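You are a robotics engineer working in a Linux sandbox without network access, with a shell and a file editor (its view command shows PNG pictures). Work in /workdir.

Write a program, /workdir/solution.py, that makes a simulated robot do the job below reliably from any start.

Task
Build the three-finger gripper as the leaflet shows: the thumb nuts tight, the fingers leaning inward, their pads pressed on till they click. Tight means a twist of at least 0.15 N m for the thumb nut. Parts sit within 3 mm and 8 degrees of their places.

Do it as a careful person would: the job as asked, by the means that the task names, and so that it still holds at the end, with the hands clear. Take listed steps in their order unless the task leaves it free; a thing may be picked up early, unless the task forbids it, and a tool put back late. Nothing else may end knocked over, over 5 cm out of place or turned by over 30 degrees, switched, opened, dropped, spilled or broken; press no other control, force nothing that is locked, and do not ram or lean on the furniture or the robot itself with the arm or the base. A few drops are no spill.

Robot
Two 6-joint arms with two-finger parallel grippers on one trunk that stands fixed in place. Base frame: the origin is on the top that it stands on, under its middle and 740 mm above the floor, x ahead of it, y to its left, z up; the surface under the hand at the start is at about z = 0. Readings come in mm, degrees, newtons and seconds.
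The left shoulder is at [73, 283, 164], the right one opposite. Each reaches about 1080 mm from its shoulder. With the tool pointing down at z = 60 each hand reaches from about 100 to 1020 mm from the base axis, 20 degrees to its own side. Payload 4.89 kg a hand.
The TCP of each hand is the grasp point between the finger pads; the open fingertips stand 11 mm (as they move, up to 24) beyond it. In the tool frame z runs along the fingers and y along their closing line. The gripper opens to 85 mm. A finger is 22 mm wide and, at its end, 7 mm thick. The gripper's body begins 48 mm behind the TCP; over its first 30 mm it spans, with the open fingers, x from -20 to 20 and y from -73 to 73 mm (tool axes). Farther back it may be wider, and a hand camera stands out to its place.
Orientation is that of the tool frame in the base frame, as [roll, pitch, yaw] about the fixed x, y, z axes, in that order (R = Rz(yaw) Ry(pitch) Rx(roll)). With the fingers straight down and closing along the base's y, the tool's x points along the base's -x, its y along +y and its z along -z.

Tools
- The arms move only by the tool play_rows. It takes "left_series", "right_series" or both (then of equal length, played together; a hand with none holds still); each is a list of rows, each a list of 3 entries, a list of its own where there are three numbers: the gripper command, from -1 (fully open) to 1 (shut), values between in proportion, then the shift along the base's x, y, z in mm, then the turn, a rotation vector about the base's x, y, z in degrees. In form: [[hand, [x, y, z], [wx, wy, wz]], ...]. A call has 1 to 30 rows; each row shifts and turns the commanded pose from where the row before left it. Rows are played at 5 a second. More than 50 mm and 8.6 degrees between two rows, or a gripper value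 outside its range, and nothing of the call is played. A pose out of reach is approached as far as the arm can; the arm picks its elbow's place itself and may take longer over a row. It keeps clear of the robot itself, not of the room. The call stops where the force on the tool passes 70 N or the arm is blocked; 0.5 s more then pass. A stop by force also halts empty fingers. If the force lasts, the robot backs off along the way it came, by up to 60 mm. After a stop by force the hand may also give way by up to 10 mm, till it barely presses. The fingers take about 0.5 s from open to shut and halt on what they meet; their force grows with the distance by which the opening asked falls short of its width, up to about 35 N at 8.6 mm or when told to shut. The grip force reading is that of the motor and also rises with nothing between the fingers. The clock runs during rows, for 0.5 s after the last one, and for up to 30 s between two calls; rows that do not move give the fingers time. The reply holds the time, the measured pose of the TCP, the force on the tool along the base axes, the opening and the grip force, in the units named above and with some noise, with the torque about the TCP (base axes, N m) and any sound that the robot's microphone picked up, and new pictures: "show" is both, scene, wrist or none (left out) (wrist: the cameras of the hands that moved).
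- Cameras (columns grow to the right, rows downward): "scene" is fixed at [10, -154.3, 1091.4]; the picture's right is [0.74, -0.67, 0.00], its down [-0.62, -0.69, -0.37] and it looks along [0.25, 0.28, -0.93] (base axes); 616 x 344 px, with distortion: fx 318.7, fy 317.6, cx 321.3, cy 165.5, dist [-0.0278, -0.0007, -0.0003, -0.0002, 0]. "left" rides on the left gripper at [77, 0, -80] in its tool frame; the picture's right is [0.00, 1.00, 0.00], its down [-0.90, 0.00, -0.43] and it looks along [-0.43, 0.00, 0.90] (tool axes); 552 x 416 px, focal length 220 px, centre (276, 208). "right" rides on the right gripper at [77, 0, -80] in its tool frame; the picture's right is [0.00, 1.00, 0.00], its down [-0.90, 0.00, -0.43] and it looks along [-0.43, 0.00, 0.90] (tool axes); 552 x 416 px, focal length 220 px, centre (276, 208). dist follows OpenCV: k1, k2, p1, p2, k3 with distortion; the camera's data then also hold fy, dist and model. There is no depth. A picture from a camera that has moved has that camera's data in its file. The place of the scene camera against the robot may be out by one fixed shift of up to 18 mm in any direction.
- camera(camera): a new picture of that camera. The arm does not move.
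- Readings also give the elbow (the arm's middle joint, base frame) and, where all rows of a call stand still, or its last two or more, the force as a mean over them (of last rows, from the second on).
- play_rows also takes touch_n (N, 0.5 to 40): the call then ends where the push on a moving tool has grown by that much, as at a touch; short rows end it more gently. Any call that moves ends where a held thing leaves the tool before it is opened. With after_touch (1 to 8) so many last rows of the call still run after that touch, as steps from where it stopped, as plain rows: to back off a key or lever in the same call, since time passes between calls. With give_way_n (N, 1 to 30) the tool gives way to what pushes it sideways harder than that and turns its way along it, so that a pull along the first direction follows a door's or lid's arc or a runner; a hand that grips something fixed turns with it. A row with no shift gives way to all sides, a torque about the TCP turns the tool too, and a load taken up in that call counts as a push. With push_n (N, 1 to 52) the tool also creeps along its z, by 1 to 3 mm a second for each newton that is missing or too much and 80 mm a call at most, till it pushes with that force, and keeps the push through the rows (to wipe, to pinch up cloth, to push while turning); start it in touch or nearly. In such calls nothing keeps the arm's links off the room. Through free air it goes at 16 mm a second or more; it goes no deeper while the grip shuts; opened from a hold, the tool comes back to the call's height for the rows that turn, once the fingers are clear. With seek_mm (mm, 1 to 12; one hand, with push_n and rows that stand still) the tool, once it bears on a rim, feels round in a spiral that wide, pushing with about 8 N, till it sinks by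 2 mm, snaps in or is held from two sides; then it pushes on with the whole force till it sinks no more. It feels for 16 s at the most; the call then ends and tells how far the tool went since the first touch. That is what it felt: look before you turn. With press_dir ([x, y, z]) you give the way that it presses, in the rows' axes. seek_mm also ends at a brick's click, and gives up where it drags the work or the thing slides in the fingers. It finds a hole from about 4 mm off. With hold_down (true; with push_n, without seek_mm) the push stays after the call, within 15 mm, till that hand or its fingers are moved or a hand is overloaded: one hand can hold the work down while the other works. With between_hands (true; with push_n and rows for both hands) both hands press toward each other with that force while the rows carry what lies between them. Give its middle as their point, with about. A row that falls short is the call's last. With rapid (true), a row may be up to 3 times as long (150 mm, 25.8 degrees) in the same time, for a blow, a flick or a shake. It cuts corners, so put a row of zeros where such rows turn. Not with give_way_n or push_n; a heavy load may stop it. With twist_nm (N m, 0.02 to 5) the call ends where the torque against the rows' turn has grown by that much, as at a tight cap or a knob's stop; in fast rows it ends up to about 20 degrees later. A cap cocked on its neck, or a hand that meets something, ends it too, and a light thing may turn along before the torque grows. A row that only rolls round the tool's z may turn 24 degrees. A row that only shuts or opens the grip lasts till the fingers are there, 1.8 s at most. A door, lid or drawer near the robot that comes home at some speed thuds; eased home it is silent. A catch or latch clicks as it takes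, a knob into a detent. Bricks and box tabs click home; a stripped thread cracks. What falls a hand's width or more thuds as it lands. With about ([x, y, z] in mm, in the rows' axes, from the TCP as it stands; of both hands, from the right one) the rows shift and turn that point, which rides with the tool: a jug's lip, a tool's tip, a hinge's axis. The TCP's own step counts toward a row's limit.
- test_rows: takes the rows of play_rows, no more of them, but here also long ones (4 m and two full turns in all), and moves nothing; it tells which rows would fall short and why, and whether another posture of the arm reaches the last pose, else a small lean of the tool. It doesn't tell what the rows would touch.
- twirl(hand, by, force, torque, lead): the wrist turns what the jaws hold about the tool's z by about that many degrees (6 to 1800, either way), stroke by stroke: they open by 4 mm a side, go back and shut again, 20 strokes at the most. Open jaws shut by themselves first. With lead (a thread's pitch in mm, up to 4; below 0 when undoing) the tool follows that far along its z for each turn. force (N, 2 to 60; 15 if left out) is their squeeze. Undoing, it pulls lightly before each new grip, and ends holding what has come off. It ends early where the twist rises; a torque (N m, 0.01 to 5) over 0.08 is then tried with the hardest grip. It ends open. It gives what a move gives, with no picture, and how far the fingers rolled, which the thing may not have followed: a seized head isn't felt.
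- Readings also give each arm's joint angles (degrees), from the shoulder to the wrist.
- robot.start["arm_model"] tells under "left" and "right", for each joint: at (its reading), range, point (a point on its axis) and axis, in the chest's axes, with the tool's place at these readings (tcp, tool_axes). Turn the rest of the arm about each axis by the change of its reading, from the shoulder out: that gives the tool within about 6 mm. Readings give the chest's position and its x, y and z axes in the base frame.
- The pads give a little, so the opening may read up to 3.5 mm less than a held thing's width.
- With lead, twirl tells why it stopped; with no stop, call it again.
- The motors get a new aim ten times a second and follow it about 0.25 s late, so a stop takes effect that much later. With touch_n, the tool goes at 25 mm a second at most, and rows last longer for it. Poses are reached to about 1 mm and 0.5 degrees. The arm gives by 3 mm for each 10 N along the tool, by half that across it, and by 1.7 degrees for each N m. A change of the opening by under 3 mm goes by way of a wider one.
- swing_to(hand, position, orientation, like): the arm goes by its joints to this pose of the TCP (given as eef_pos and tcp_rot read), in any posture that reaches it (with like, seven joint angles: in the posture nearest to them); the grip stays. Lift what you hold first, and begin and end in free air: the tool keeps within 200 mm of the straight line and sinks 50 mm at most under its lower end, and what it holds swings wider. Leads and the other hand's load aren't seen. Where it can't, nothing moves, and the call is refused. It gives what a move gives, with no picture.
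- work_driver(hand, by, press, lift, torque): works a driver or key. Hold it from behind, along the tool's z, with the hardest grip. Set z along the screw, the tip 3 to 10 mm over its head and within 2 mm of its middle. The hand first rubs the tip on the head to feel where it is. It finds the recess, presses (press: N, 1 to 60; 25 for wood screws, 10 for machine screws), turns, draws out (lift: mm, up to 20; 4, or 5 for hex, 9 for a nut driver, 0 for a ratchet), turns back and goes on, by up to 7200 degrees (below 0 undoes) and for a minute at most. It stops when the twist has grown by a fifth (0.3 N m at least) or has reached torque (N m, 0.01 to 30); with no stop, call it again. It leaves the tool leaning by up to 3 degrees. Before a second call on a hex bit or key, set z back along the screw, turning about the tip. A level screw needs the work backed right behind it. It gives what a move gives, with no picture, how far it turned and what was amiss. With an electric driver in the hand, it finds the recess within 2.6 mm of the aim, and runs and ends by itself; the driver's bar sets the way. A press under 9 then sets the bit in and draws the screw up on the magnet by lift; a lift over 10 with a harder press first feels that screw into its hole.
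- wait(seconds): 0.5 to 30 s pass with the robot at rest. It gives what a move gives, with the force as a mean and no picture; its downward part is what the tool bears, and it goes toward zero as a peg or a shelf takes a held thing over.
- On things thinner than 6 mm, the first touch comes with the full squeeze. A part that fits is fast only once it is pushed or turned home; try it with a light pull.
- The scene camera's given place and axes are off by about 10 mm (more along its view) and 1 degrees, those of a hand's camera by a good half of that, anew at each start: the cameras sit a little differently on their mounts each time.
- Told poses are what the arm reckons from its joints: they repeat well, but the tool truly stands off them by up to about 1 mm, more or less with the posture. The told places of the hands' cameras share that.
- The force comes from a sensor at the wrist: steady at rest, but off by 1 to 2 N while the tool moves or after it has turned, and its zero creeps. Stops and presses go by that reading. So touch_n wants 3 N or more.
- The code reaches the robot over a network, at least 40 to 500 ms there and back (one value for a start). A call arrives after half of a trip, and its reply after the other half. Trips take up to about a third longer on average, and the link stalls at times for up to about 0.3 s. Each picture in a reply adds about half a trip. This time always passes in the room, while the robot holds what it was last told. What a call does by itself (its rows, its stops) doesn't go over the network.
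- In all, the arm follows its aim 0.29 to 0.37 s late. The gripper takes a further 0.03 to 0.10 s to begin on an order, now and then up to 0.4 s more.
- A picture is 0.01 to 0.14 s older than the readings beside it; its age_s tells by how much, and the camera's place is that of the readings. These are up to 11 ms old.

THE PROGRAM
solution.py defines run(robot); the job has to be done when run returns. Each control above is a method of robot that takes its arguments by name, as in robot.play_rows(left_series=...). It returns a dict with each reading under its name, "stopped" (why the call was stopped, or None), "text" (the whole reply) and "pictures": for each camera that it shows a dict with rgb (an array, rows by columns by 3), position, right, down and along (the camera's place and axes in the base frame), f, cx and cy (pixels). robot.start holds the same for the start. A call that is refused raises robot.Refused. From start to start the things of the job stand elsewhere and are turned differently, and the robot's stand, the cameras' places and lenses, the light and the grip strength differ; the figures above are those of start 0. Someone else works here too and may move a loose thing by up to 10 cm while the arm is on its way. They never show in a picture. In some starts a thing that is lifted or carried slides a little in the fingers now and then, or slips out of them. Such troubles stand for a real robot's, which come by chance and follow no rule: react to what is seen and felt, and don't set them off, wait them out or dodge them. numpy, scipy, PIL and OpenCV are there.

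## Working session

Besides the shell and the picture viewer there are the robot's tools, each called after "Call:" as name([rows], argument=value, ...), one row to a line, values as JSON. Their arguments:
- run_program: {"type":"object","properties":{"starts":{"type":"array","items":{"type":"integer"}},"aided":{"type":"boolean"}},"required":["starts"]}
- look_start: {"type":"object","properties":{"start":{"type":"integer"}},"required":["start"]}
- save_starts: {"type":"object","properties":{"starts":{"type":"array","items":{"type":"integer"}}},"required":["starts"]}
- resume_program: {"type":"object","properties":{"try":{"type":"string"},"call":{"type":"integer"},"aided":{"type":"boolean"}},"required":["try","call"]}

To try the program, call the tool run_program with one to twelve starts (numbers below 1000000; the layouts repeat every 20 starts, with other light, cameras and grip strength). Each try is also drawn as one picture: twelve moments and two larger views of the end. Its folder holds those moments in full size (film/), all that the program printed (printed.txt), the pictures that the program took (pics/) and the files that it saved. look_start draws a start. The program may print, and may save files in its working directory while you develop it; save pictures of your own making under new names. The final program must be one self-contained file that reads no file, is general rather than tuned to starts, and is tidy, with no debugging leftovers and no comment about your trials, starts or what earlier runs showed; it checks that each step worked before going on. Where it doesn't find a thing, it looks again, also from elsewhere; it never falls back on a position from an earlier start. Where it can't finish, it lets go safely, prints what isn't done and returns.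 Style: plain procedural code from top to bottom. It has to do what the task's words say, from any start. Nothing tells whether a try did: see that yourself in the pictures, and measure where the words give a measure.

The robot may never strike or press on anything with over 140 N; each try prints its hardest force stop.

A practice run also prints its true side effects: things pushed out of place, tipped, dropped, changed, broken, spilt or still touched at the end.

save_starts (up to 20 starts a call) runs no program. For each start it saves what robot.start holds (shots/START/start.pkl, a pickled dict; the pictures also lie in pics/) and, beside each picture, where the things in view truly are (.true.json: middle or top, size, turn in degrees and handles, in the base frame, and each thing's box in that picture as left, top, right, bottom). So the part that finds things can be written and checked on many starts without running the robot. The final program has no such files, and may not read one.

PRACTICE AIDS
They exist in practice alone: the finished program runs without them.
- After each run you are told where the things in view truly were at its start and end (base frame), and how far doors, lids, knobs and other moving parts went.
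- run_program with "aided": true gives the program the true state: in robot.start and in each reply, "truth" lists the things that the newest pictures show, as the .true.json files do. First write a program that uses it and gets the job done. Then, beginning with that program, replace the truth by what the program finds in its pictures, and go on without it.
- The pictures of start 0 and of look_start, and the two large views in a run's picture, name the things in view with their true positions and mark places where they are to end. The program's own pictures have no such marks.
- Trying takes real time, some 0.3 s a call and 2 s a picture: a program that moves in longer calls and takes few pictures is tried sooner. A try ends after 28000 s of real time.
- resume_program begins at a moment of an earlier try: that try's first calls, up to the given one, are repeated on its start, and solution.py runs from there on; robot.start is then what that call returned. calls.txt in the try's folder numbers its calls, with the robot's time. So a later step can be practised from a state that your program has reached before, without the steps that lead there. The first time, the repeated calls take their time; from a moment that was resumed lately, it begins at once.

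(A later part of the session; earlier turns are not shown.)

Call:
run_program(starts=[40,41,42,43,44,45,46,47,48,49], aided=true)

```text
start 40: the program ran to its end; ended at 1341 s after 866 calls; force stops 0; side effects: none; picture: runs/029_start40/film.png
truly, at the start (base frame, mm): gripper housing middle [265.0, -2.0, 35.0], turned 138.0 degrees; cylinder liner middle [303.0, 157.0, 14.0], turned -131.0 degrees; piston middle [282.0, 289.0, 26.0], turned -153.0 degrees; wedge cone middle [200.0, 358.0, 12.0], turned 100.0 degrees; cover plate middle [301.0, -177.0, 10.0], turned 80.0 degrees; sliding jaw middle [133.0, 138.0, 16.0], turned 176.0 degrees; gripper finger middle [344.0, 255.0, 26.0], turned -86.0 degrees; sliding jaw middle [152.0, 286.0, 16.0], turned 62.0 degrees; gripper finger middle [101.0, 0.0, 26.0], turned 41.0 degrees; sliding jaw middle [374.0, 150.0, 16.0], turned 98.0 degrees; gripper finger middle [78.0, 256.0, 26.0], turned -122.0 degrees; thumb nut middle [418.0, -86.0, 9.0], turned 128.0 degrees; thumb nut middle [338.0, -370.0, 9.0], turned -53.0 degrees; finger pad middle [388.0, -278.0, 10.0], turned 141.0 degrees; thumb nut middle [392.0, -219.0, 9.0], turned -122.0 degrees; leaflet middle [590.0, -88.0, 133.0], turned -93.0 degrees
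truly, at the end (base frame, mm): gripper housing middle [265.0, -6.0, 35.0], turned 136.0 degrees; piston middle [276.0, -19.0, 38.0], turned 163.0 degrees; wedge cone middle [275.0, -19.0, 52.0], turned 61.0 degrees; cover plate middle [268.0, -26.0, 62.0], turned 135.0 degrees; sliding jaw middle [286.0, -52.0, 56.0], turned 16.0 degrees; gripper finger middle [238.0, -9.0, 85.0], turned -104.0 degrees; gripper finger middle [301.0, 9.0, 85.0], turned 136.0 degrees; gripper finger middle [286.0, -55.0, 85.0], turned 16.0 degrees; thumb nut middle [245.0, -50.0, 66.0], turned 149.0 degrees; finger pad middle [295.0, 2.0, 111.0], turned -130.0 degrees; thumb nut middle [318.0, -29.0, 66.0], turned -63.0 degrees; finger pad middle [247.0, -11.0, 111.0], turned -173.0 degrees; thumb nut middle [263.0, 24.0, 66.0], turned -103.0 degrees; finger pad middle [284.0, -45.0, 111.0], turned -149.0 degrees; parts bin middle [568.0, 470.0, 63.0], turned -90.0 degrees; magnifying glass middle [588.0, -570.0, 9.0], turned -70.0 degrees

start 41: the program ran to its end; ended at 1866 s after 998 calls; force stops 0; side effects: none; picture: runs/029_start41/film.png
truly, at the start (base frame, mm): gripper housing middle [327.0, 25.0, 35.0], turned -158.0 degrees; cylinder liner middle [387.0, 290.0, 14.0], turned -129.0 degrees; piston middle [454.0, 83.0, 26.0], turned 89.0 degrees; wedge cone middle [462.0, -44.0, 12.0], turned 51.0 degrees; cover plate middle [474.0, -171.0, 10.0], turned -62.0 degrees; sliding jaw middle [204.0, 119.0, 16.0], turned 116.0 degrees; gripper finger middle [460.0, 417.0, 26.0], turned -164.0 degrees; sliding jaw middle [219.0, 348.0, 16.0], turned -77.0 degrees; gripper finger middle [264.0, 375.0, 26.0], turned 173.0 degrees; sliding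 jaw middle [482.0, 16.0, 16.0], turned 43.0 degrees; gripper finger middle [476.0, 352.0, 26.0], turned 166.0 degrees; thumb nut middle [368.0, -355.0, 9.0], turned -179.0 degrees; finger pad middle [228.0, -294.0, 10.0], turned 97.0 degrees; thumb nut middle [251.0, -393.0, 9.0], turned -41.0 degrees; finger pad middle [473.0, -347.0, 10.0], turned -42.0 degrees; thumb nut middle [432.0, -269.0, 9.0], turned -141.0 degrees
truly, at the end (base frame, mm): gripper housing middle [333.0, 14.0, 35.0], turned -175.0 degrees; piston middle [349.0, 14.0, 38.0], turned 61.0 degrees; wedge cone middle [349.0, 14.0, 52.0], turned 51.0 degrees; cover plate middle [358.0, 20.0, 62.0], turned -56.0 degrees; gripper finger middle [346.0, 52.0, 85.0], turned -175.0 degrees; sliding jaw middle [381.0, -1.0, 56.0], turned 65.0 degrees; gripper finger middle [318.0, -8.0, 85.0], turned -55.0 degrees; gripper finger middle [385.0, -3.0, 85.0], turned 65.0 degrees; thumb nut middle [310.0, 32.0, 66.0], turned 158.0 degrees; finger pad middle [347.0, 42.0, 111.0], turned 162.0 degrees; thumb nut middle [386.0, 39.0, 66.0], turned -6.0 degrees; finger pad middle [376.0, 1.0, 111.0], turned -7.0 degrees; thumb nut middle [353.0, -30.0, 66.0], turned -78.0 degrees; finger pad middle [325.0, -3.0, 111.0], turned -102.0 degrees; parts bin middle [668.0, 520.0, 63.0], turned -90.0 degrees; magnifying glass middle [688.0, -520.0, 9.0], turned -70.0 degrees

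start 42: the program ran to its end; ended at 1337 s after 819 calls; force stops 0; side effects: none; picture: runs/029_start42/film.png
truly, at the start (base frame, mm): gripper housing middle [155.0, -193.0, 35.0], turned 39.0 degrees; cylinder liner middle [207.0, 120.0, 14.0], turned 47.0 degrees; piston middle [552.0, 294.0, 26.0], turned -117.0 degrees; wedge cone middle [300.0, 110.0, 12.0], turned -84.0 degrees; cover plate middle [421.0, -219.0, 10.0], turned -89.0 degrees; sliding jaw middle [268.0, -13.0, 16.0], turned -121.0 degrees; gripper finger middle [194.0, 280.0, 26.0], turned 3.0 degrees; sliding jaw middle [437.0, 130.0, 16.0], turned 108.0 degrees; gripper finger middle [441.0, 17.0, 26.0], turned 6.0 degrees; sliding jaw middle [365.0, 141.0, 16.0], turned 60.0 degrees; gripper finger middle [599.0, 118.0, 26.0], turned 161.0 degrees; thumb nut middle [412.0, -335.0, 9.0], turned -135.0 degrees; finger pad middle [339.0, -224.0, 10.0], turned 15.0 degrees; thumb nut middle [231.0, -419.0, 9.0], turned -119.0 degrees; finger pad middle [463.0, -345.0, 10.0], turned 151.0 degrees; thumb nut middle [317.0, -351.0, 9.0], turned 31.0 degrees
truly, at the end (base frame, mm): gripper housing middle [211.0, -93.0, 35.0], turned 25.0 degrees; piston middle [196.0, -98.0, 38.0], turned 88.0 degrees; wedge cone middle [196.0, -98.0, 52.0], turned -119.0 degrees; cover plate middle [206.0, -99.0, 62.0], turned -96.0 degrees; sliding jaw middle [216.0, -70.0, 56.0], turned 145.0 degrees; gripper finger middle [157.0, -94.0, 85.0], turned -95.0 degrees; sliding jaw middle [211.0, -130.0, 56.0], turned 25.0 degrees; gripper finger middle [218.0, -67.0, 85.0], turned 146.0 degrees; gripper finger middle [212.0, -133.0, 85.0], turned 25.0 degrees; thumb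 nut middle [177.0, -58.0, 66.0], turned -67.0 degrees; finger pad middle [208.0, -124.0, 111.0], turned 40.0 degrees; thumb nut middle [170.0, -134.0, 66.0], turned -172.0 degrees; finger pad middle [213.0, -74.0, 111.0], turned -151.0 degrees; thumb nut middle [240.0, -102.0, 66.0], turned 36.0 degrees; finger pad middle [165.0, -95.0, 111.0], turned 96.0 degrees; parts bin middle [668.0, 420.0, 63.0], turned -90.0 degrees

start 43: the program ran to its end; ended at 1860 s after 981 calls; force stops 0; side effects: none; picture: runs/029_start43/film.png
truly, at the start (base frame, mm): gripper housing middle [376.0, -71.0, 35.0], turned 87.0 degrees; cylinder liner middle [254.0, 37.0, 14.0], turned -135.0 degrees; piston middle [175.0, -89.0, 26.0], turned -80.0 degrees; wedge cone middle [301.0, 339.0, 12.0], turned 21.0 degrees; cover plate middle [493.0, -267.0, 10.0], turned -156.0 degrees; sliding jaw middle [511.0, -75.0, 16.0], turned -133.0 degrees; gripper finger middle [425.0, 67.0, 26.0], turned 89.0 degrees; sliding jaw middle [466.0, 190.0, 16.0], turned 2.0 degrees; gripper finger middle [362.0, 39.0, 26.0], turned -103.0 degrees; sliding jaw middle [332.0, 287.0, 16.0], turned 72.0 degrees; gripper finger middle [458.0, 112.0, 26.0], turned 175.0 degrees; thumb nut middle [440.0, -435.0, 9.0], turned 3.0 degrees; finger pad middle [371.0, -376.0, 10.0], turned -46.0 degrees; thumb nut middle [213.0, -312.0, 9.0], turned 98.0 degrees; finger pad middle [99.0, -172.0, 10.0], turned 178.0 degrees; thumb nut middle [376.0, -279.0, 9.0], turned 30.0 degrees
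truly, at the end (base frame, mm): gripper housing middle [378.0, -69.0, 35.0], turned 88.0 degrees; wedge cone middle [376.0, -86.0, 52.0], turned -11.0 degrees; cover plate middle [381.0, -94.0, 62.0], turned -152.0 degrees; sliding jaw middle [411.0, -87.0, 56.0], turned 88.0 degrees; gripper finger middle [356.0, -118.0, 85.0], turned -32.0 degrees; sliding jaw middle [358.0, -115.0, 56.0], turned -32.0 degrees; gripper finger middle [357.0, -51.0, 85.0], turned -152.0 degrees; sliding jaw middle [359.0, -55.0, 56.0], turned -152.0 degrees; gripper finger middle [414.0, -87.0, 85.0], turned 88.0 degrees; thumb nut middle [399.0, -48.0, 66.0], turned 39.0 degrees; finger pad middle [361.0, -59.0, 111.0], turned 17.0 degrees; thumb nut middle [397.0, -124.0, 66.0], turned 26.0 degrees; finger pad middle [404.0, -86.0, 111.0], turned 117.0 degrees; thumb nut middle [332.0, -84.0, 66.0], turned 34.0 degrees; finger pad middle [361.0, -109.0, 111.0], turned 113.0 degrees; parts bin middle [668.0, 470.0, 63.0], turned -90.0 degrees

start 44: the program ran to its end; ended at 1402 s after 899 calls; force stops 0; side effects: none; picture: runs/029_start44/film.png
truly, at the start (base frame, mm): gripper housing middle [341.0, -107.0, 35.0], turned -97.0 degrees; cylinder liner middle [209.0, 52.0, 14.0], turned -142.0 degrees; piston middle [442.0, 308.0, 26.0], turned -97.0 degrees; wedge cone middle [405.0, 135.0, 12.0], turned -10.0 degrees; cover plate middle [188.0, -76.0, 10.0], turned -82.0 degrees; sliding jaw middle [503.0, 327.0, 16.0], turned -27.0 degrees; gripper finger middle [189.0, 240.0, 26.0], turned 2.0 degrees; sliding jaw middle [260.0, 429.0, 16.0], turned -54.0 degrees; gripper finger middle [497.0, 57.0, 26.0], turned -39.0 degrees; sliding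 jaw middle [557.0, 200.0, 16.0], turned 24.0 degrees; gripper finger middle [125.0, 52.0, 26.0], turned -92.0 degrees; thumb nut middle [481.0, 105.0, 9.0], turned -175.0 degrees; finger pad middle [149.0, -286.0, 10.0], turned -105.0 degrees; thumb nut middle [222.0, -307.0, 9.0], turned 99.0 degrees; finger pad middle [484.0, -139.0, 10.0], turned 74.0 degrees; thumb nut middle [513.0, -233.0, 9.0], turned 162.0 degrees
truly, at the end (base frame, mm): gripper housing middle [341.0, -107.0, 35.0], turned -97.0 degrees; piston middle [345.0, -91.0, 38.0], turned -154.0 degrees; wedge cone middle [345.0, -91.0, 52.0], turned -47.0 degrees; cover plate middle [356.0, -92.0, 62.0], turned -97.0 degrees; sliding jaw middle [311.0, -87.0, 56.0], turned -97.0 degrees; gripper finger middle [308.0, -86.0, 85.0], turned -97.0 degrees; sliding jaw middle [358.0, -124.0, 56.0], turned 23.0 degrees; gripper finger middle [359.0, -126.0, 85.0], turned 23.0 degrees; gripper finger middle [369.0, -60.0, 85.0], turned 143.0 degrees; thumb nut middle [319.0, -126.0, 66.0], turned 121.0 degrees; finger pad middle [356.0, -117.0, 111.0], turned -80.0 degrees; thumb nut middle [389.0, -97.0, 66.0], turned 156.0 degrees; finger pad middle [317.0, -88.0, 111.0], turned 36.0 degrees; thumb nut middle [328.0, -51.0, 66.0], turned -141.0 degrees; finger pad middle [364.0, -67.0, 111.0], turned -18.0 degrees; parts bin middle [668.0, 520.0, 63.0], turned -90.0 degrees

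start 45: the program ran to its end; ended at 1323 s after 745 calls; force stops 0; side effects: none; picture: runs/029_start45/film.png
truly, at the start (base frame, mm): gripper housing middle [286.0, 44.0, 35.0], turned -91.0 degrees; cylinder liner middle [367.0, -92.0, 14.0], turned 151.0 degrees; piston middle [386.0, -1.0, 26.0], turned 136.0 degrees; wedge cone middle [362.0, 365.0, 12.0], turned 60.0 degrees; cover plate middle [398.0, -340.0, 10.0], turned 133.0 degrees; sliding jaw middle [136.0, 14.0, 16.0], turned 46.0 degrees; gripper finger middle [189.0, 231.0, 26.0], turned -126.0 degrees; sliding jaw middle [203.0, 155.0, 16.0], turned -8.0 degrees; gripper finger middle [266.0, 459.0, 26.0], turned -7.0 degrees; gripper finger middle [279.0, 166.0, 26.0], turned 147.0 degrees; thumb nut middle [169.0, -135.0, 9.0], turned -42.0 degrees; finger pad middle [184.0, -381.0, 10.0], turned 178.0 degrees; thumb nut middle [232.0, -77.0, 9.0], turned -154.0 degrees; finger pad middle [455.0, -111.0, 10.0], turned 120.0 degrees; thumb nut middle [300.0, -146.0, 9.0], turned 138.0 degrees; finger pad middle [445.0, -5.0, 10.0], turned 120.0 degrees
truly, at the end (base frame, mm): gripper housing middle [289.0, 42.0, 35.0], turned -89.0 degrees; piston middle [291.0, 58.0, 38.0], turned 168.0 degrees; wedge cone middle [291.0, 58.0, 52.0], turned 32.0 degrees; cover plate middle [285.0, 49.0, 62.0], turned 152.0 degrees; gripper finger middle [251.0, 57.0, 85.0], turned -89.0 degrees; sliding jaw middle [309.0, 29.0, 56.0], turned 31.0 degrees; gripper finger middle [308.0, 92.0, 85.0], turned 151.0 degrees; sliding jaw middle [255.0, 57.0, 56.0], turned -89.0 degrees; gripper finger middle [310.0, 26.0, 85.0], turned 31.0 degrees; thumb nut middle [334.0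, 59.0, 66.0], turned -59.0 degrees; finger pad middle [304.0, 83.0, 111.0], turned -1.0 degrees; thumb nut middle [268.0, 96.0, 66.0], turned -112.0 degrees; finger pad middle [305.0, 35.0, 111.0], turned 120.0 degrees; thumb nut middle [269.0, 20.0, 66.0], turned 149.0 degrees; finger pad middle [260.0, 57.0, 111.0], turned -180.0 degrees; parts bin middle [618.0, 570.0, 63.0], turned -90.0 degrees

start 46: the program ran to its end; ended at 1371 s after 667 calls; force stops 0; side effects: none; picture: runs/029_start46/film.png
truly, at the start (base frame, mm): gripper housing middle [483.0, -59.0, 35.0], turned 86.0 degrees; cylinder liner middle [224.0, -120.0, 14.0], turned 95.0 degrees; piston middle [530.0, 133.0, 26.0], turned -159.0 degrees; cover plate middle [459.0, -331.0, 10.0], turned -74.0 degrees; sliding jaw middle [434.0, 48.0, 16.0], turned -65.0 degrees; gripper finger middle [370.0, 0.0, 26.0], turned 40.0 degrees; sliding jaw middle [438.0, 152.0, 16.0], turned -1.0 degrees; gripper finger middle [568.0, 222.0, 26.0], turned 102.0 degrees; gripper finger middle [448.0, 223.0, 26.0], turned -63.0 degrees; thumb nut middle [415.0, -524.0, 9.0], turned -29.0 degrees; finger pad middle [284.0, -124.0, 10.0], turned -74.0 degrees; thumb nut middle [230.0, -228.0, 9.0], turned 152.0 degrees; finger pad middle [356.0, -290.0, 10.0], turned 142.0 degrees; thumb nut middle [373.0, -76.0, 9.0], turned 149.0 degrees; finger pad middle [336.0, -437.0, 10.0], turned -51.0 degrees; parts bin middle [668.0, 420.0, 63.0], turned -90.0 degrees
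truly, at the end (base frame, mm): gripper housing middle [487.0, -59.0, 35.0], turned 81.0 degrees; piston middle [483.0, -75.0, 38.0], turned -169.0 degrees; wedge cone middle [483.0, -75.0, 52.0], turned 57.0 degrees; cover plate middle [489.0, -67.0, 62.0], turned -39.0 degrees; sliding jaw middle [517.0, -81.0, 56.0], turned 81.0 degrees; gripper finger middle [469.0, -39.0, 85.0], turned -159.0 degrees; sliding jaw middle [461.0, -102.0, 56.0], turned -39.0 degrees; gripper finger middle [519.0, -81.0, 85.0], turned 81.0 degrees; sliding jaw middle [470.0, -42.0, 56.0], turned -159.0 degrees; gripper finger middle [459.0, -105.0, 85.0], turned -39.0 degrees; thumb nut middle [510.0, -41.0, 66.0], turned -5.0 degrees; finger pad middle [465.0, -97.0, 111.0], turned -54.0 degrees; thumb nut middle [498.0, -116.0, 66.0], turned 175.0 degrees; finger pad middle [510.0, -80.0, 111.0], turned 133.0 degrees; thumb nut middle [439.0, -68.0, 66.0], turned 174.0 degrees; finger pad middle [473.0, -49.0, 111.0], turned -2.0 degrees

start 47: the program ran to its end; ended at 1270 s after 743 calls; force stops 0; side effects: none; picture: runs/029_start47/film.png
truly, at the start (base frame, mm): gripper housing middle [327.0, -39.0, 35.0], turned -175.0 degrees; cylinder liner middle [304.0, 72.0, 14.0], turned 54.0 degrees; piston middle [211.0, -195.0, 26.0], turned -73.0 degrees; wedge cone middle [467.0, -84.0, 12.0], turned -89.0 degrees; cover plate middle [390.0, -206.0, 10.0], turned -98.0 degrees; sliding jaw middle [275.0, 361.0, 16.0], turned 47.0 degrees; sliding jaw middle [382.0, 110.0, 16.0], turned 55.0 degrees; gripper finger middle [166.0, -117.0, 26.0], turned 139.0 degrees; sliding jaw middle [426.0, 224.0, 16.0], turned -51.0 degrees; gripper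 finger middle [358.0, 182.0, 26.0], turned -30.0 degrees; thumb nut middle [118.0, -160.0, 9.0], turned 124.0 degrees; finger pad middle [307.0, -172.0, 10.0], turned 171.0 degrees; thumb nut middle [386.0, -377.0, 9.0], turned 121.0 degrees; finger pad middle [314.0, -131.0, 10.0], turned -157.0 degrees; thumb nut middle [422.0, -459.0, 9.0], turned 168.0 degrees; finger pad middle [234.0, -376.0, 10.0], turned -102.0 degrees
truly, at the end (base frame, mm): gripper housing middle [324.0, -41.0, 35.0], turned 179.0 degrees; cover plate middle [349.0, -38.0, 62.0], turned -62.0 degrees; sliding jaw middle [370.0, -62.0, 56.0], turned 59.0 degrees; gripper finger middle [307.0, -61.0, 85.0], turned -61.0 degrees; sliding jaw middle [310.0, -60.0, 56.0], turned -61.0 degrees; gripper finger middle [373.0, -63.0, 85.0], turned 59.0 degrees; gripper finger middle [341.0, -5.0, 85.0], turned 179.0 degrees; thumb nut middle [303.0, -20.0, 66.0], turned 34.0 degrees; finger pad middle [316.0, -56.0, 111.0], turned 139.0 degrees; thumb nut middle [379.0, -22.0, 66.0], turned 151.0 degrees; finger pad middle [365.0, -59.0, 111.0], turned 171.0 degrees; thumb nut middle [339.0, -87.0, 66.0], turned -132.0 degrees; finger pad middle [341.0, -15.0, 111.0], turned -74.0 degrees; parts bin middle [618.0, 470.0, 63.0], turned -90.0 degrees; magnifying glass middle [638.0, -570.0, 9.0], turned -70.0 degrees

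start 48: the program ran to its end; ended at 1644 s after 950 calls; force stops 0; side effects: none; picture: runs/029_start48/film.png
truly, at the start (base frame, mm): gripper housing middle [397.0, -52.0, 35.0], turned -154.0 degrees; cylinder liner middle [192.0, 167.0, 14.0], turned -151.0 degrees; piston middle [206.0, 34.0, 26.0], turned 11.0 degrees; wedge cone middle [186.0, -106.0, 12.0], turned 175.0 degrees; cover plate middle [495.0, -431.0, 10.0], turned 162.0 degrees; sliding jaw middle [161.0, 305.0, 16.0], turned 89.0 degrees; gripper finger middle [318.0, 237.0, 26.0], turned 99.0 degrees; sliding jaw middle [337.0, 125.0, 16.0], turned -113.0 degrees; gripper finger middle [403.0, 169.0, 26.0], turned 4.0 degrees; sliding jaw middle [517.0, 360.0, 16.0], turned -40.0 degrees; gripper finger middle [263.0, 170.0, 26.0], turned -81.0 degrees; thumb nut middle [282.0, -219.0, 9.0], turned 84.0 degrees; finger pad middle [528.0, -57.0, 10.0], turned -160.0 degrees; thumb nut middle [373.0, -191.0, 9.0], turned 149.0 degrees; finger pad middle [557.0, -200.0, 10.0], turned 172.0 degrees; thumb nut middle [169.0, -207.0, 9.0], turned -22.0 degrees
truly, at the end (base frame, mm): gripper housing middle [397.0, -52.0, 35.0], turned -155.0 degrees; piston middle [413.0, -47.0, 38.0], turned 36.0 degrees; wedge cone middle [413.0, -47.0, 52.0], turned 170.0 degrees; cover plate middle [417.0, -57.0, 62.0], turned -155.0 degrees; sliding jaw middle [393.0, -76.0, 56.0], turned -34.0 degrees; gripper finger middle [396.0, -12.0, 85.0], turned -154.0 degrees; sliding jaw middle [398.0, -15.0, 56.0], turned -154.0 degrees; gripper finger middle [451.0, -50.0, 85.0], turned 85.0 degrees; sliding jaw middle [448.0, -49.0, 56.0], turned 85.0 degrees; gripper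 finger middle [391.0, -78.0, 85.0], turned -34.0 degrees; thumb nut middle [369.0, -44.0, 66.0], turned 60.0 degrees; finger pad middle [396.0, -70.0, 111.0], turned -72.0 degrees; thumb nut middle [438.0, -11.0, 66.0], turned 126.0 degrees; finger pad middle [400.0, -20.0, 111.0], turned 167.0 degrees; thumb nut middle [432.0, -87.0, 66.0], turned 23.0 degrees; finger pad middle [441.0, -49.0, 111.0], turned -69.0 degrees

start 49: the program ran to its end; ended at 1191 s after 722 calls; force stops 0; side effects: none; picture: runs/029_start49/film.png
truly, at the start (base frame, mm): gripper housing middle [357.0, -27.0, 35.0], turned -118.0 degrees; piston middle [253.0, 328.0, 26.0], turned -76.0 degrees; wedge cone middle [185.0, 105.0, 12.0], turned -48.0 degrees; cover plate middle [146.0, -15.0, 10.0], turned 3.0 degrees; sliding jaw middle [402.0, 142.0, 16.0], turned -121.0 degrees; gripper finger middle [372.0, 371.0, 26.0], turned 113.0 degrees; sliding jaw middle [90.0, 106.0, 16.0], turned 120.0 degrees; gripper finger middle [333.0, 132.0, 26.0], turned 11.0 degrees; sliding jaw middle [230.0, 157.0, 16.0], turned -90.0 degrees; gripper finger middle [520.0, 120.0, 26.0], turned 100.0 degrees; thumb nut middle [245.0, -35.0, 9.0], turned -79.0 degrees; finger pad middle [227.0, -222.0, 10.0], turned -117.0 degrees; thumb nut middle [403.0, -149.0, 9.0], turned 161.0 degrees; finger pad middle [431.0, -218.0, 10.0], turned -162.0 degrees; thumb nut middle [568.0, -261.0, 9.0], turned 175.0 degrees; finger pad middle [136.0, -165.0, 10.0], turned 11.0 degrees
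truly, at the end (base frame, mm): gripper housing middle [353.0, -25.0, 35.0], turned -118.0 degrees; piston middle [362.0, -12.0, 38.0], turned 136.0 degrees; wedge cone middle [362.0, -12.0, 52.0], turned -107.0 degrees; cover plate middle [361.0, -1.0, 62.0], turned 2.0 degrees; sliding jaw middle [392.0, 6.0, 56.0], turned 121.0 degrees; gripper finger middle [329.0, 6.0, 85.0], turned -119.0 degrees; sliding jaw middle [363.0, -47.0, 56.0], turned 2.0 degrees; gripper finger middle [364.0, -51.0, 85.0], turned 2.0 degrees; sliding jaw middle [332.0, 5.0, 56.0], turned -119.0 degrees; gripper finger middle [395.0, 8.0, 85.0], turned 121.0 degrees; thumb nut middle [401.0, -33.0, 66.0], turned -154.0 degrees; finger pad middle [337.0, 2.0, 111.0], turned -87.0 degrees; thumb nut middle [361.0, 32.0, 66.0], turned 145.0 degrees; finger pad middle [363.0, -42.0, 111.0], turned -128.0 degrees; thumb nut middle [325.0, -35.0, 66.0], turned 158.0 degrees; finger pad middle [386.0, 3.0, 111.0], turned 12.0 degrees
```

```bash
cd /workdir/dev; python3 st.py 029 | cut -c1-900
```

```text
029_start40|linL P0|pisL|conL~|conL DROP[389, 59, 107]|conL|jawL h1.0 i-12 s-7 s0|jawL h0.7|jawL~|jawL|plaR DROP[312, -180, 101]|plaR i-17 s-11 s0|nutR|nutR h1.0|nutR|finL|finL~|finL h2.4 (0.6,2.2,4) !fingers|finL h0.7|finR p-0.1,0/0.43 (1.5,-1.1,-7) !fingers|finL|padR h1.4|padR~|padL i1|padR h1.0

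029_start41|linL h-0.6 P-0|pisL|conR seat0.53|jawL|jawL~|jawR !was|jawL i-13 s-13 s-3 s-3 s-2|jawR h1.1 i-9 s-6 s-4 s0|plaR i-12 s-12 s0|nutR~|nutR|nutR|nutR DROP[380, -84, 142]|nutR|finL h-0.9|finL~|finR p2.9,-0/0.46 h-2.6 (-2.9,0.9,2) !fingers|finR h-1.0 i-11 s-6 s0|finL h0.8 i-14 s-10 s-3 s-3 i-16 s-16 s-3 s-3 s-3 i-3 s-3 s-3 i-16 s-16 s-3 s-3 s-3 i-16 s-16 s-3 s-3 s-3 i-16 s-16 s-3 s-3 s-3 !in|finR DROP[327, -129, 99]|finR~94>94|finR~94>0|finR|padR~|padR|padR|padR i1

029_start42|linL P-0|pisL|conL h0.9|jawL|jawL|jawR h0.9|plaR|nutR h-1.3|nutR~|nutL|nutR|finL~|finR h-1.4|finL|finL i-12 s-12 s0|padR~|padL h-1.1 i-8 i-7|padR i2|padR h-1.4 i2

029_start43|linL i-6 s-6 s2 P0|pisR|conL|jawR h-1.1 i-11 s-8 s0|jawL|jawR h-1.1|plaR !was|plaR p-0.7,8/0.8 i-12 s-12 s0|nutR|nutR DROP[355, -149, 142]|nutR~|nutL DROP[271, 5, 104]|nutR~53>0 !nut|nutR~180>90|nutL~90>0|nutL DROP[315, 125, 104]|nutL !up|nutL~180>90|nutL~90>0|nutL|nutL~90>0|nutL|finL|finL|finL|padR i-6 i1|padR DROP[372, -121, 182]|padR p-1.6,0/0.7 i-6 i-6 i-8 i1|padR i1

029_start44|linL P1|pisL !was|pisL|conL|jawL|jawL~|jawL i-2|jawL h0.9 i-13 s-12 s-1|plaR|nutR|nutL|nutR~|nutL|finL~|finL|finL DROP[366, -129, 164]|finR~94>94 !finger|finR~94>94|finL~94>0|finL h1.8|finL i-11 s-6 s0|padR i1|padR~|padL i1|padR p-1.6,-0/0.64 h1.0 i-8 i-7 i-8 i-8 i1

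029_start45|linR P-0|pisR|conL|jawL|jawL~|jawR i-11 s-5 s0|jawL|plaR i-7 s-7 s1|nutR i-6 s0|nutR h0.7|nutR|finL~|finR|finL~|finR h1.1|finL|padR~|padR p-1.7,0/0.75 i2|padR h0.7 i1|padR i1

029_start46|linR P0|pisL|conL|jawL|jawL|jawL h0.7|plaR i-12 s-12 s0|nutR|nutR|nutR|finR h-1.3|finL i-13 s-13 s0|finL|padR|padR i-8|padR i-8

029_start47|linL P1|pisR|conR|jawL h-1.1|jawL h-0.7|jawL~|jawL h1.1|plaR p-0.9,-9/0.82 i-12 s-12 s0|nutR|nutR|nutR|finL|finL i-11 s-6 s0|finR h-1.1|padR~|padL i-8 i-8 i-8|padR|padR i-7 i1

029_start48|linL P0|pisL|conR|jawL~|jawL DROP[294, 52, 110]|jawL|jawL|jawL h-0.8 i-11 s-6 s0|plaR|nutR|nutR|nutR~ DROP[288, 10, 127]|nutR~180>90|nutL~90>0|nutL h1.2 i-8 s-3 s-3 s3|finL|finL !was|finL DROP[257, 169, 99]|finL~94>94|finL~94>0|finL h-1.2|finL|padR i-7 i-7 i-6 i-7 i1|padR~|padL h-0.7|padR p-1.9,-0/0.74 h-1.1 i2

029_start49|linL~|linR i1 P-0|pisR h1.5|conL|jawL|jawL h-0.6|jawL|plaR p-0.8,7/0.85 i-17 s-12 s-12 s0|nutR|nutR|nutR|finR h-1.9|finL|finL|padR h-0.9 i-8 i-8 i-8 i-9|padR i-6 i1|padR i-8 i-8
```

Call:
run_program(starts=[50,51,52,53,54,55,56,57,58,59], aided=true)

```text
start 50: the program ran to its end; ended at 1251 s after 829 calls; force stops 0; side effects: none; picture: runs/030_start50/film.png
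truly, at the start (base frame, mm): gripper housing middle [240.0, 43.0, 35.0], turned -59.0 degrees; cylinder liner middle [412.0, 304.0, 14.0], turned 100.0 degrees; piston middle [458.0, 431.0, 26.0], turned 123.0 degrees; wedge cone middle [375.0, 28.0, 12.0], turned 51.0 degrees; cover plate middle [298.0, -404.0, 10.0], turned -129.0 degrees; sliding jaw middle [377.0, 87.0, 16.0], turned 145.0 degrees; gripper finger middle [529.0, 375.0, 26.0], turned 40.0 degrees; gripper finger middle [439.0, 221.0, 26.0], turned -78.0 degrees; sliding jaw middle [500.0, 24.0, 16.0], turned -4.0 degrees; gripper finger middle [387.0, 140.0, 26.0], turned 171.0 degrees; thumb nut middle [488.0, 127.0, 9.0], turned 105.0 degrees; finger pad middle [248.0, -95.0, 10.0], turned -4.0 degrees; thumb nut middle [216.0, -247.0, 9.0], turned -104.0 degrees; finger pad middle [391.0, -56.0, 10.0], turned 8.0 degrees; thumb nut middle [587.0, -273.0, 9.0], turned -108.0 degrees; finger pad middle [466.0, -77.0, 10.0], turned -55.0 degrees
truly, at the end (base frame, mm): gripper housing middle [240.0, 44.0, 35.0], turned -61.0 degrees; piston middle [234.0, 60.0, 38.0], turned 32.0 degrees; wedge cone middle [234.0, 59.0, 52.0], turned 78.0 degrees; cover plate middle [243.0, 65.0, 62.0], turned -61.0 degrees; gripper finger middle [266.0, 40.0, 85.0], turned 59.0 degrees; sliding jaw middle [234.0, 94.0, 56.0], turned 179.0 degrees; gripper finger middle [234.0, 97.0, 85.0], turned 179.0 degrees; sliding jaw middle [263.0, 41.0, 56.0], turned 59.0 degrees; gripper finger middle [199.0, 41.0, 85.0], turned -61.0 degrees; thumb nut middle [272.0, 81.0, 66.0], turned 109.0 degrees; finger pad middle [234.0, 87.0, 111.0], turned 25.0 degrees; thumb nut middle [233.0, 15.0, 66.0], turned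 177.0 degrees; finger pad middle [257.0, 45.0, 111.0], turned 38.0 degrees; thumb nut middle [196.0, 82.0, 66.0], turned 165.0 degrees; finger pad middle [206.0, 45.0, 111.0], turned -55.0 degrees; parts bin middle [668.0, 520.0, 63.0], turned -90.0 degrees

start 51: the program ran to its end; ended at 1643 s after 1042 calls; force stops 0; side effects: none; picture: runs/030_start51/film.png
truly, at the start (base frame, mm): gripper housing middle [257.0, 26.0, 35.0], turned 111.0 degrees; cylinder liner middle [242.0, 367.0, 14.0], turned 131.0 degrees; piston middle [435.0, 195.0, 26.0], turned 49.0 degrees; cover plate middle [473.0, -41.0, 10.0], turned -150.0 degrees; sliding jaw middle [328.0, 209.0, 16.0], turned -157.0 degrees; gripper finger middle [355.0, 269.0, 26.0], turned 16.0 degrees; sliding jaw middle [293.0, 485.0, 16.0], turned -128.0 degrees; gripper finger middle [320.0, 351.0, 26.0], turned 123.0 degrees; sliding jaw middle [512.0, 309.0, 16.0], turned -144.0 degrees; gripper finger middle [177.0, 217.0, 26.0], turned 14.0 degrees; thumb nut middle [514.0, 172.0, 9.0], turned 84.0 degrees; finger pad middle [423.0, -130.0, 10.0], turned 154.0 degrees; thumb nut middle [267.0, -240.0, 9.0], turned -157.0 degrees; finger pad middle [329.0, -221.0, 10.0], turned 88.0 degrees; thumb nut middle [366.0, -56.0, 9.0], turned -91.0 degrees; finger pad middle [370.0, -13.0, 10.0], turned 156.0 degrees
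truly, at the end (base frame, mm): gripper housing middle [258.0, 25.0, 35.0], turned 109.0 degrees; piston middle [262.0, 9.0, 38.0], turned 8.0 degrees; wedge cone middle [262.0, 9.0, 52.0], turned -100.0 degrees; cover plate middle [270.0, 2.0, 62.0], turned -131.0 degrees; sliding jaw middle [295.0, 20.0, 56.0], turned 109.0 degrees; gripper finger middle [233.0, 35.0, 85.0], turned -131.0 degrees; sliding jaw middle [236.0, 32.0, 56.0], turned -131.0 degrees; gripper finger middle [298.0, 21.0, 85.0], turned 109.0 degrees; sliding jaw middle [255.0, -26.0, 56.0], turned -11.0 degrees; gripper finger middle [255.0, -29.0, 85.0], turned -11.0 degrees; thumb nut middle [295.0, -20.0, 66.0], turned -90.0 degrees; finger pad middle [288.0, 18.0, 111.0], turned 141.0 degrees; thumb nut middle [220.0, -5.0, 66.0], turned -142.0 degrees; finger pad middle [257.0, -19.0, 111.0], turned 166.0 degrees; thumb nut middle [270.0, 52.0, 66.0], turned 171.0 degrees; finger pad middle [240.0, 29.0, 111.0], turned 55.0 degrees

start 52: the program ran to its end; ended at 1311 s after 667 calls; force stops 0; side effects: none; picture: runs/030_start52/film.png
truly, at the start (base frame, mm): gripper housing middle [232.0, 48.0, 35.0], turned -13.0 degrees; cylinder liner middle [260.0, 273.0, 14.0], turned -64.0 degrees; piston middle [373.0, -241.0, 26.0], turned 37.0 degrees; wedge cone middle [593.0, 317.0, 12.0], turned 88.0 degrees; cover plate middle [137.0, -284.0, 10.0], turned 162.0 degrees; sliding jaw middle [363.0, 58.0, 16.0], turned -112.0 degrees; gripper finger middle [258.0, 185.0, 26.0], turned 23.0 degrees; sliding jaw middle [526.0, 88.0, 16.0], turned 143.0 degrees; gripper finger middle [491.0, 2.0, 26.0], turned -53.0 degrees; sliding jaw middle [397.0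, 189.0, 16.0], turned 43.0 degrees; gripper finger middle [377.0, 311.0, 26.0], turned 65.0 degrees; thumb nut middle [414.0, -76.0, 9.0], turned 69.0 degrees; finger pad middle [413.0, -128.0, 10.0], turned -65.0 degrees; thumb nut middle [148.0, -75.0, 9.0], turned -15.0 degrees; finger pad middle [481.0, -142.0, 10.0], turned -69.0 degrees; thumb nut middle [529.0, -319.0, 9.0], turned 120.0 degrees
truly, at the end (base frame, mm): gripper housing middle [225.0, 46.0, 35.0], turned -15.0 degrees; piston middle [210.0, 52.0, 38.0], turned 84.0 degrees; wedge cone middle [210.0, 52.0, 52.0], turned 43.0 degrees; cover plate middle [200.0, 49.0, 62.0], turned 106.0 degrees; gripper finger middle [183.0, 80.0, 85.0], turned -135.0 degrees; sliding jaw middle [244.0, 62.0, 56.0], turned 105.0 degrees; gripper finger middle [200.0, 16.0, 85.0], turned -15.0 degrees; sliding jaw middle [186.0, 77.0, 56.0], turned -135.0 degrees; gripper finger middle [247.0, 62.0, 85.0], turned 105.0 degrees; thumb nut middle [221.0, 95.0, 66.0], turned 29.0 degrees; finger pad middle [203.0, 25.0, 111.0], turned -19.0 degrees; thumb nut middle [242.0, 21.0, 66.0], turned 2.0 degrees; finger pad middle [237.0, 60.0, 111.0], turned -84.0 degrees; thumb nut middle [168.0, 40.0, 66.0], turned 137.0 degrees; finger pad middle [190.0, 73.0, 111.0], turned -107.0 degrees; parts bin middle [668.0, 520.0, 63.0], turned -90.0 degrees

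start 53: the program ran to its end; ended at 1916 s after 1268 calls; force stops 0; side effects: none; picture: runs/030_start53/film.png
truly, at the start (base frame, mm): gripper housing middle [203.0, -355.0, 35.0], turned 174.0 degrees; cylinder liner middle [248.0, 299.0, 14.0], turned 151.0 degrees; piston middle [471.0, 89.0, 26.0], turned -149.0 degrees; wedge cone middle [179.0, 12.0, 12.0], turned -170.0 degrees; cover plate middle [410.0, -260.0, 10.0], turned -11.0 degrees; sliding jaw middle [384.0, 174.0, 16.0], turned 107.0 degrees; gripper finger middle [317.0, 363.0, 26.0], turned -10.0 degrees; sliding jaw middle [306.0, -2.0, 16.0], turned 111.0 degrees; gripper finger middle [190.0, 89.0, 26.0], turned 135.0 degrees; sliding jaw middle [360.0, 96.0, 16.0], turned -176.0 degrees; gripper finger middle [401.0, 445.0, 26.0], turned 28.0 degrees; thumb nut middle [474.0, -407.0, 9.0], turned 25.0 degrees; finger pad middle [397.0, 13.0, 10.0], turned 180.0 degrees; thumb nut middle [410.0, 96.0, 9.0], turned -127.0 degrees; finger pad middle [460.0, -124.0, 10.0], turned -123.0 degrees; finger pad middle [317.0, -311.0, 10.0], turned -107.0 degrees
truly, at the end (base frame, mm): gripper housing middle [350.0, -452.0, 35.0], turned -174.0 degrees; piston middle [366.0, -452.0, 38.0], turned 161.0 degrees; wedge cone middle [366.0, -452.0, 52.0], turned -158.0 degrees; cover plate middle [374.0, -445.0, 62.0], turned -54.0 degrees; sliding jaw middle [398.0, -466.0, 56.0], turned 66.0 degrees; gripper finger middle [334.0, -475.0, 85.0], turned -54.0 degrees; sliding jaw middle [362.0, -417.0, 56.0], turned -174.0 degrees; gripper finger middle [401.0, -468.0, 85.0], turned 66.0 degrees; gripper finger middle [362.0, -414.0, 85.0], turned -174.0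 degrees; thumb nut middle [371.0, -496.0, 66.0], turned -116.0 degrees; finger pad middle [341.0, -470.0, 111.0], turned 97.0 degrees; thumb nut middle [402.0, -426.0, 66.0], turned 168.0 degrees; finger pad middle [363.0, -424.0, 111.0], turned -178.0 degrees; thumb nut middle [326.0, -434.0, 66.0], turned 3.0 degrees; finger pad middle [392.0, -464.0, 111.0], turned -131.0 degrees; parts bin middle [668.0, 520.0, 63.0], turned -90.0 degrees

start 54: the program ran to its end; ended at 1583 s after 793 calls; force stops 0; side effects: none; picture: runs/030_start54/film.png
truly, at the start (base frame, mm): gripper housing middle [359.0, -176.0, 35.0], turned -89.0 degrees; cylinder liner middle [312.0, -36.0, 14.0], turned -161.0 degrees; piston middle [263.0, 225.0, 26.0], turned -4.0 degrees; wedge cone middle [245.0, -118.0, 12.0], turned -78.0 degrees; cover plate middle [453.0, -374.0, 10.0], turned 36.0 degrees; gripper finger middle [417.0, 145.0, 26.0], turned -46.0 degrees; sliding jaw middle [383.0, -43.0, 16.0], turned 130.0 degrees; gripper finger middle [399.0, 214.0, 26.0], turned -160.0 degrees; sliding jaw middle [473.0, -95.0, 16.0], turned 40.0 degrees; gripper finger middle [584.0, 77.0, 26.0], turned 103.0 degrees; thumb nut middle [193.0, -233.0, 9.0], turned 124.0 degrees; finger pad middle [318.0, -295.0, 10.0], turned -136.0 degrees; thumb nut middle [299.0, -347.0, 9.0], turned 62.0 degrees; finger pad middle [241.0, -519.0, 10.0], turned 33.0 degrees; thumb nut middle [206.0, -276.0, 9.0], turned 161.0 degrees; finger pad middle [264.0, -434.0, 10.0], turned 142.0 degrees
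truly, at the end (base frame, mm): gripper housing middle [359.0, -174.0, 35.0], turned -89.0 degrees; piston middle [361.0, -158.0, 38.0], turned -34.0 degrees; wedge cone middle [361.0, -158.0, 52.0], turned -77.0 degrees; cover plate middle [355.0, -148.0, 62.0], turned 30.0 degrees; sliding jaw middle [378.0, -188.0, 56.0], turned 31.0 degrees; gripper finger middle [323.0, -158.0, 85.0], turned -89.0 degrees; sliding jaw middle [378.0, -127.0, 56.0], turned 151.0 degrees; gripper finger middle [380.0, -124.0, 85.0], turned 151.0 degrees; gripper finger middle [380.0, -191.0, 85.0], turned 31.0 degrees; thumb nut middle [338.0, -120.0, 66.0], turned 97.0 degrees; finger pad middle [333.0, -158.0, 111.0], turned -164.0 degrees; thumb nut middle [339.0, -196.0, 66.0], turned 47.0 degrees; finger pad middle [375.0, -182.0, 111.0], turned 92.0 degrees; thumb nut middle [405.0, -157.0, 66.0], turned 78.0 degrees; finger pad middle [375.0, -132.0, 111.0], turned 172.0 degrees; parts bin middle [668.0, 370.0, 63.0], turned -90.0 degrees

start 55: the program ran to its end; ended at 1284 s after 731 calls; force stops 0; side effects: none; picture: runs/030_start55/film.png
truly, at the start (base frame, mm): gripper housing middle [303.0, -85.0, 35.0], turned 19.0 degrees; cylinder liner middle [255.0, 186.0, 14.0], turned 101.0 degrees; piston middle [314.0, 37.0, 26.0], turned 167.0 degrees; wedge cone middle [514.0, 366.0, 12.0], turned 10.0 degrees; cover plate middle [386.0, -256.0, 10.0], turned -174.0 degrees; sliding jaw middle [397.0, 102.0, 16.0], turned -133.0 degrees; gripper finger middle [404.0, 268.0, 26.0], turned 121.0 degrees; sliding jaw middle [372.0, 32.0, 16.0], turned 104.0 degrees; gripper finger middle [146.0, 219.0, 26.0], turned 152.0 degrees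; sliding jaw middle [454.0, 146.0, 16.0], turned -111.0 degrees; gripper finger middle [174.0, 102.0, 26.0], turned 173.0 degrees; thumb nut middle [246.0, -304.0, 9.0], turned 146.0 degrees; finger pad middle [247.0, -215.0, 10.0], turned 77.0 degrees; thumb nut middle [478.0, -68.0, 9.0], turned -151.0 degrees; finger pad middle [514.0, 47.0, 10.0], turned 47.0 degrees; thumb nut middle [453.0, 15.0, 9.0], turned 116.0 degrees
truly, at the end (base frame, mm): gripper housing middle [307.0, -87.0, 35.0], turned 17.0 degrees; piston middle [291.0, -91.0, 38.0], turned 152.0 degrees; wedge cone middle [291.0, -91.0, 52.0], turned -63.0 degrees; cover plate middle [301.0, -93.0, 62.0], turned -103.0 degrees; gripper finger middle [303.0, -127.0, 85.0], turned 17.0 degrees; gripper finger middle [317.0, -62.0, 85.0], turned 137.0 degrees; sliding jaw middle [315.0, -65.0, 56.0], turned 137.0 degrees; gripper finger middle [254.0, -81.0, 85.0], turned -103.0 degrees; thumb nut middle [278.0, -48.0, 66.0], turned 78.0 degrees; finger pad middle [300.0, -119.0, 111.0], turned 64.0 degrees; thumb nut middle [261.0, -122.0, 66.0], turned -132.0 degrees; finger pad middle [311.0, -69.0, 111.0], turned 5.0 degrees; thumb nut middle [334.0, -100.0, 66.0], turned 74.0 degrees; finger pad middle [264.0, -83.0, 111.0], turned -146.0 degrees; magnifying glass middle [688.0, -520.0, 9.0], turned -70.0 degrees

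start 56: the program ran to its end; ended at 1502 s after 813 calls; force stops 0; side effects: none; picture: runs/030_start56/film.png
truly, at the start (base frame, mm): gripper housing middle [175.0, 51.0, 35.0], turned -174.0 degrees; cylinder liner middle [444.0, 63.0, 14.0], turned 76.0 degrees; piston middle [131.0, 200.0, 26.0], turned 101.0 degrees; wedge cone middle [392.0, -6.0, 12.0], turned 26.0 degrees; cover plate middle [161.0, -149.0, 10.0], turned 167.0 degrees; sliding jaw middle [347.0, 118.0, 16.0], turned -52.0 degrees; sliding jaw middle [265.0, 216.0, 16.0], turned -140.0 degrees; gripper finger middle [324.0, 258.0, 26.0], turned -123.0 degrees; sliding jaw middle [325.0, 394.0, 16.0], turned 65.0 degrees; gripper finger middle [441.0, 380.0, 26.0], turned -43.0 degrees; thumb nut middle [373.0, -212.0, 9.0], turned 173.0 degrees; finger pad middle [485.0, -180.0, 10.0], turned 117.0 degrees; thumb nut middle [336.0, -439.0, 9.0], turned -95.0 degrees; finger pad middle [176.0, -232.0, 10.0], turned -132.0 degrees; thumb nut middle [391.0, -77.0, 9.0], turned -81.0 degrees; finger pad middle [312.0, -85.0, 10.0], turned 61.0 degrees
truly, at the end (base frame, mm): gripper housing middle [174.0, 56.0, 35.0], turned 175.0 degrees; piston middle [191.0, 53.0, 38.0], turned 66.0 degrees; wedge cone middle [191.0, 53.0, 52.0], turned 20.0 degrees; cover plate middle [189.0, 42.0, 62.0], turned 174.0 degrees; sliding jaw middle [219.0, 32.0, 56.0], turned 55.0 degrees; gripper finger middle [155.0, 36.0, 85.0], turned -65.0 degrees; sliding jaw middle [159.0, 38.0, 56.0], turned -65.0 degrees; gripper finger middle [222.0, 30.0, 85.0], turned 55.0 degrees; sliding jaw middle [194.0, 87.0, 56.0], turned 175.0 degrees; gripper finger middle [194.0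, 90.0, 85.0], turned 175.0 degrees; thumb nut middle [186.0, 9.0, 66.0], turned -162.0 degrees; finger pad middle [215.0, 35.0, 111.0], turned -171.0 degrees; thumb nut middle [154.0, 78.0, 66.0], turned -101.0 degrees; finger pad middle [163.0, 39.0, 111.0], turned -134.0 degrees; thumb nut middle [230.0, 71.0, 66.0], turned -115.0 degrees; finger pad middle [193.0, 80.0, 111.0], turned 116.0 degrees

start 57: the program ran to its end; ended at 1236 s after 771 calls; force stops 0; side effects: none; picture: runs/030_start57/film.png
truly, at the start (base frame, mm): gripper housing middle [440.0, -49.0, 35.0], turned 156.0 degrees; cylinder liner middle [425.0, 315.0, 14.0], turned -44.0 degrees; piston middle [218.0, -6.0, 26.0], turned -5.0 degrees; wedge cone middle [368.0, 132.0, 12.0], turned 150.0 degrees; cover plate middle [225.0, -248.0, 10.0], turned 168.0 degrees; sliding jaw middle [295.0, -30.0, 16.0], turned -80.0 degrees; gripper finger middle [369.0, 213.0, 26.0], turned -39.0 degrees; sliding jaw middle [417.0, 96.0, 16.0], turned 173.0 degrees; gripper finger middle [255.0, 120.0, 26.0], turned -37.0 degrees; sliding jaw middle [229.0, 55.0, 16.0], turned 123.0 degrees; gripper finger middle [300.0, 196.0, 26.0], turned 5.0 degrees; thumb nut middle [453.0, -262.0, 9.0], turned 119.0 degrees; finger pad middle [377.0, -317.0, 10.0], turned 20.0 degrees; thumb nut middle [391.0, -225.0, 9.0], turned 157.0 degrees; finger pad middle [282.0, -121.0, 10.0], turned 46.0 degrees; thumb nut middle [164.0, 42.0, 9.0], turned -79.0 degrees
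truly, at the end (base frame, mm): gripper housing middle [439.0, -50.0, 35.0], turned 154.0 degrees; piston middle [453.0, -60.0, 38.0], turned -32.0 degrees; wedge cone middle [453.0, -60.0, 52.0], turned -176.0 degrees; cover plate middle [448.0, -69.0, 62.0], turned 154.0 degrees; sliding jaw middle [467.0, -28.0, 56.0], turned 154.0 degrees; gripper finger middle [469.0, -25.0, 85.0], turned 154.0 degrees; sliding jaw middle [417.0, -62.0, 56.0], turned -86.0 degrees; gripper finger middle [414.0, -62.0, 85.0], turned -86.0 degrees; sliding jaw middle [472.0, -88.0, 56.0], turned 34.0 degrees; gripper finger middle [473.0, -91.0, 85.0], turned 34.0 degrees; thumb nut middle [496.0, -56.0, 66.0], turned 105.0 degrees; finger pad middle [464.0, -34.0, 111.0], turned 85.0 degrees; thumb nut middle [428.0, -23.0, 66.0], turned 113.0 degrees; finger pad middle [424.0, -61.0, 111.0], turned 19.0 degrees; thumb nut middle [433.0, -99.0, 66.0], turned -153.0 degrees; finger pad middle [468.0, -83.0, 111.0], turned 62.0 degrees

start 58: the program ran to its end; ended at 1503 s after 793 calls; force stops 0; side effects: none; picture: runs/030_start58/film.png
truly, at the start (base frame, mm): gripper housing middle [96.0, -149.0, 35.0], turned 3.0 degrees; cylinder liner middle [252.0, 1.0, 14.0], turned 171.0 degrees; piston middle [426.0, -14.0, 26.0], turned -27.0 degrees; wedge cone middle [211.0, 150.0, 12.0], turned 87.0 degrees; cover plate middle [439.0, -387.0, 10.0], turned 69.0 degrees; sliding jaw middle [346.0, 82.0, 16.0], turned 135.0 degrees; gripper finger middle [447.0, 146.0, 26.0], turned 26.0 degrees; sliding jaw middle [362.0, 268.0, 16.0], turned 83.0 degrees; gripper finger middle [423.0, 255.0, 26.0], turned 30.0 degrees; sliding jaw middle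 [501.0, 124.0, 16.0], turned 109.0 degrees; gripper finger middle [244.0, 203.0, 26.0], turned -58.0 degrees; thumb nut middle [480.0, -272.0, 9.0], turned 17.0 degrees; finger pad middle [337.0, -165.0, 10.0], turned -17.0 degrees; thumb nut middle [288.0, -123.0, 9.0], turned 156.0 degrees; finger pad middle [377.0, -91.0, 10.0], turned -172.0 degrees; leaflet middle [637.0, -69.0, 133.0], turned -91.0 degrees
truly, at the end (base frame, mm): gripper housing middle [197.0, -90.0, 35.0], turned 2.0 degrees; piston middle [180.0, -88.0, 38.0], turned -25.0 degrees; wedge cone middle [180.0, -88.0, 52.0], turned 91.0 degrees; cover plate middle [171.0, -94.0, 62.0], turned 122.0 degrees; sliding jaw middle [182.0, -124.0, 56.0], turned 2.0 degrees; gripper finger middle [146.0, -70.0, 85.0], turned -118.0 degrees; sliding jaw middle [150.0, -72.0, 56.0], turned -118.0 degrees; gripper finger middle [213.0, -69.0, 85.0], turned 122.0 degrees; sliding jaw middle [210.0, -71.0, 56.0], turned 122.0 degrees; gripper finger middle [182.0, -127.0, 85.0], turned 2.0 degrees; thumb nut middle [179.0, -45.0, 66.0], turned 60.0 degrees; finger pad middle [153.0, -74.0, 111.0], turned 15.0 degrees; thumb nut middle [219.0, -109.0, 66.0], turned -154.0 degrees; finger pad middle [182.0, -117.0, 111.0], turned -162.0 degrees; thumb nut middle [143.0, -112.0, 66.0], turned -161.0 degrees; finger pad middle [204.0, -74.0, 111.0], turned -171.0 degrees

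start 59: the program ran to its end; ended at 1651 s after 911 calls; force stops 0; side effects: none; picture: runs/030_start59/film.png
truly, at the start (base frame, mm): gripper housing middle [219.0, -54.0, 35.0], turned 44.0 degrees; cylinder liner middle [187.0, 84.0, 14.0], turned 12.0 degrees; piston middle [542.0, 343.0, 26.0], turned -160.0 degrees; wedge cone middle [354.0, -9.0, 12.0], turned 108.0 degrees; cover plate middle [617.0, -307.0, 10.0], turned -104.0 degrees; sliding jaw middle [480.0, 358.0, 16.0], turned -105.0 degrees; gripper finger middle [462.0, 272.0, 26.0], turned 124.0 degrees; sliding jaw middle [443.0, 17.0, 16.0], turned -60.0 degrees; gripper finger middle [289.0, 172.0, 26.0], turned -50.0 degrees; sliding jaw middle [213.0, 224.0, 16.0], turned 127.0 degrees; gripper finger middle [257.0, 286.0, 26.0], turned -57.0 degrees; thumb nut middle [468.0, -42.0, 9.0], turned 3.0 degrees; finger pad middle [281.0, -311.0, 10.0], turned -47.0 degrees; thumb nut middle [460.0, -341.0, 9.0], turned -129.0 degrees; finger pad middle [261.0, -437.0, 10.0], turned -179.0 degrees; thumb nut middle [249.0, -178.0, 9.0], turned -99.0 degrees
truly, at the end (base frame, mm): gripper housing middle [212.0, -56.0, 35.0], turned 26.0 degrees; piston middle [196.0, -60.0, 38.0], turned 168.0 degrees; wedge cone middle [197.0, -60.0, 52.0], turned 71.0 degrees; cover plate middle [208.0, -61.0, 62.0], turned -95.0 degrees; sliding jaw middle [212.0, -92.0, 56.0], turned 26.0 degrees; gripper finger middle [214.0, -96.0, 85.0], turned 25.0 degrees; sliding jaw middle [216.0, -32.0, 56.0], turned 146.0 degrees; gripper finger middle [219.0, -30.0, 85.0], turned 146.0 degrees; gripper finger middle [158.0, -58.0, 85.0], turned -94.0 degrees; thumb nut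 middle [172.0, -97.0, 66.0], turned -4.0 degrees; finger pad middle [167.0, -59.0, 111.0], turned 73.0 degrees; thumb nut middle [177.0, -21.0, 66.0], turned 164.0 degrees; finger pad middle [213.0, -38.0, 111.0], turned -153.0 degrees; thumb nut middle [240.0, -64.0, 66.0], turned -74.0 degrees; finger pad middle [210.0, -88.0, 111.0], turned 62.0 degrees; parts bin middle [668.0, 470.0, 63.0], turned -90.0 degrees
```

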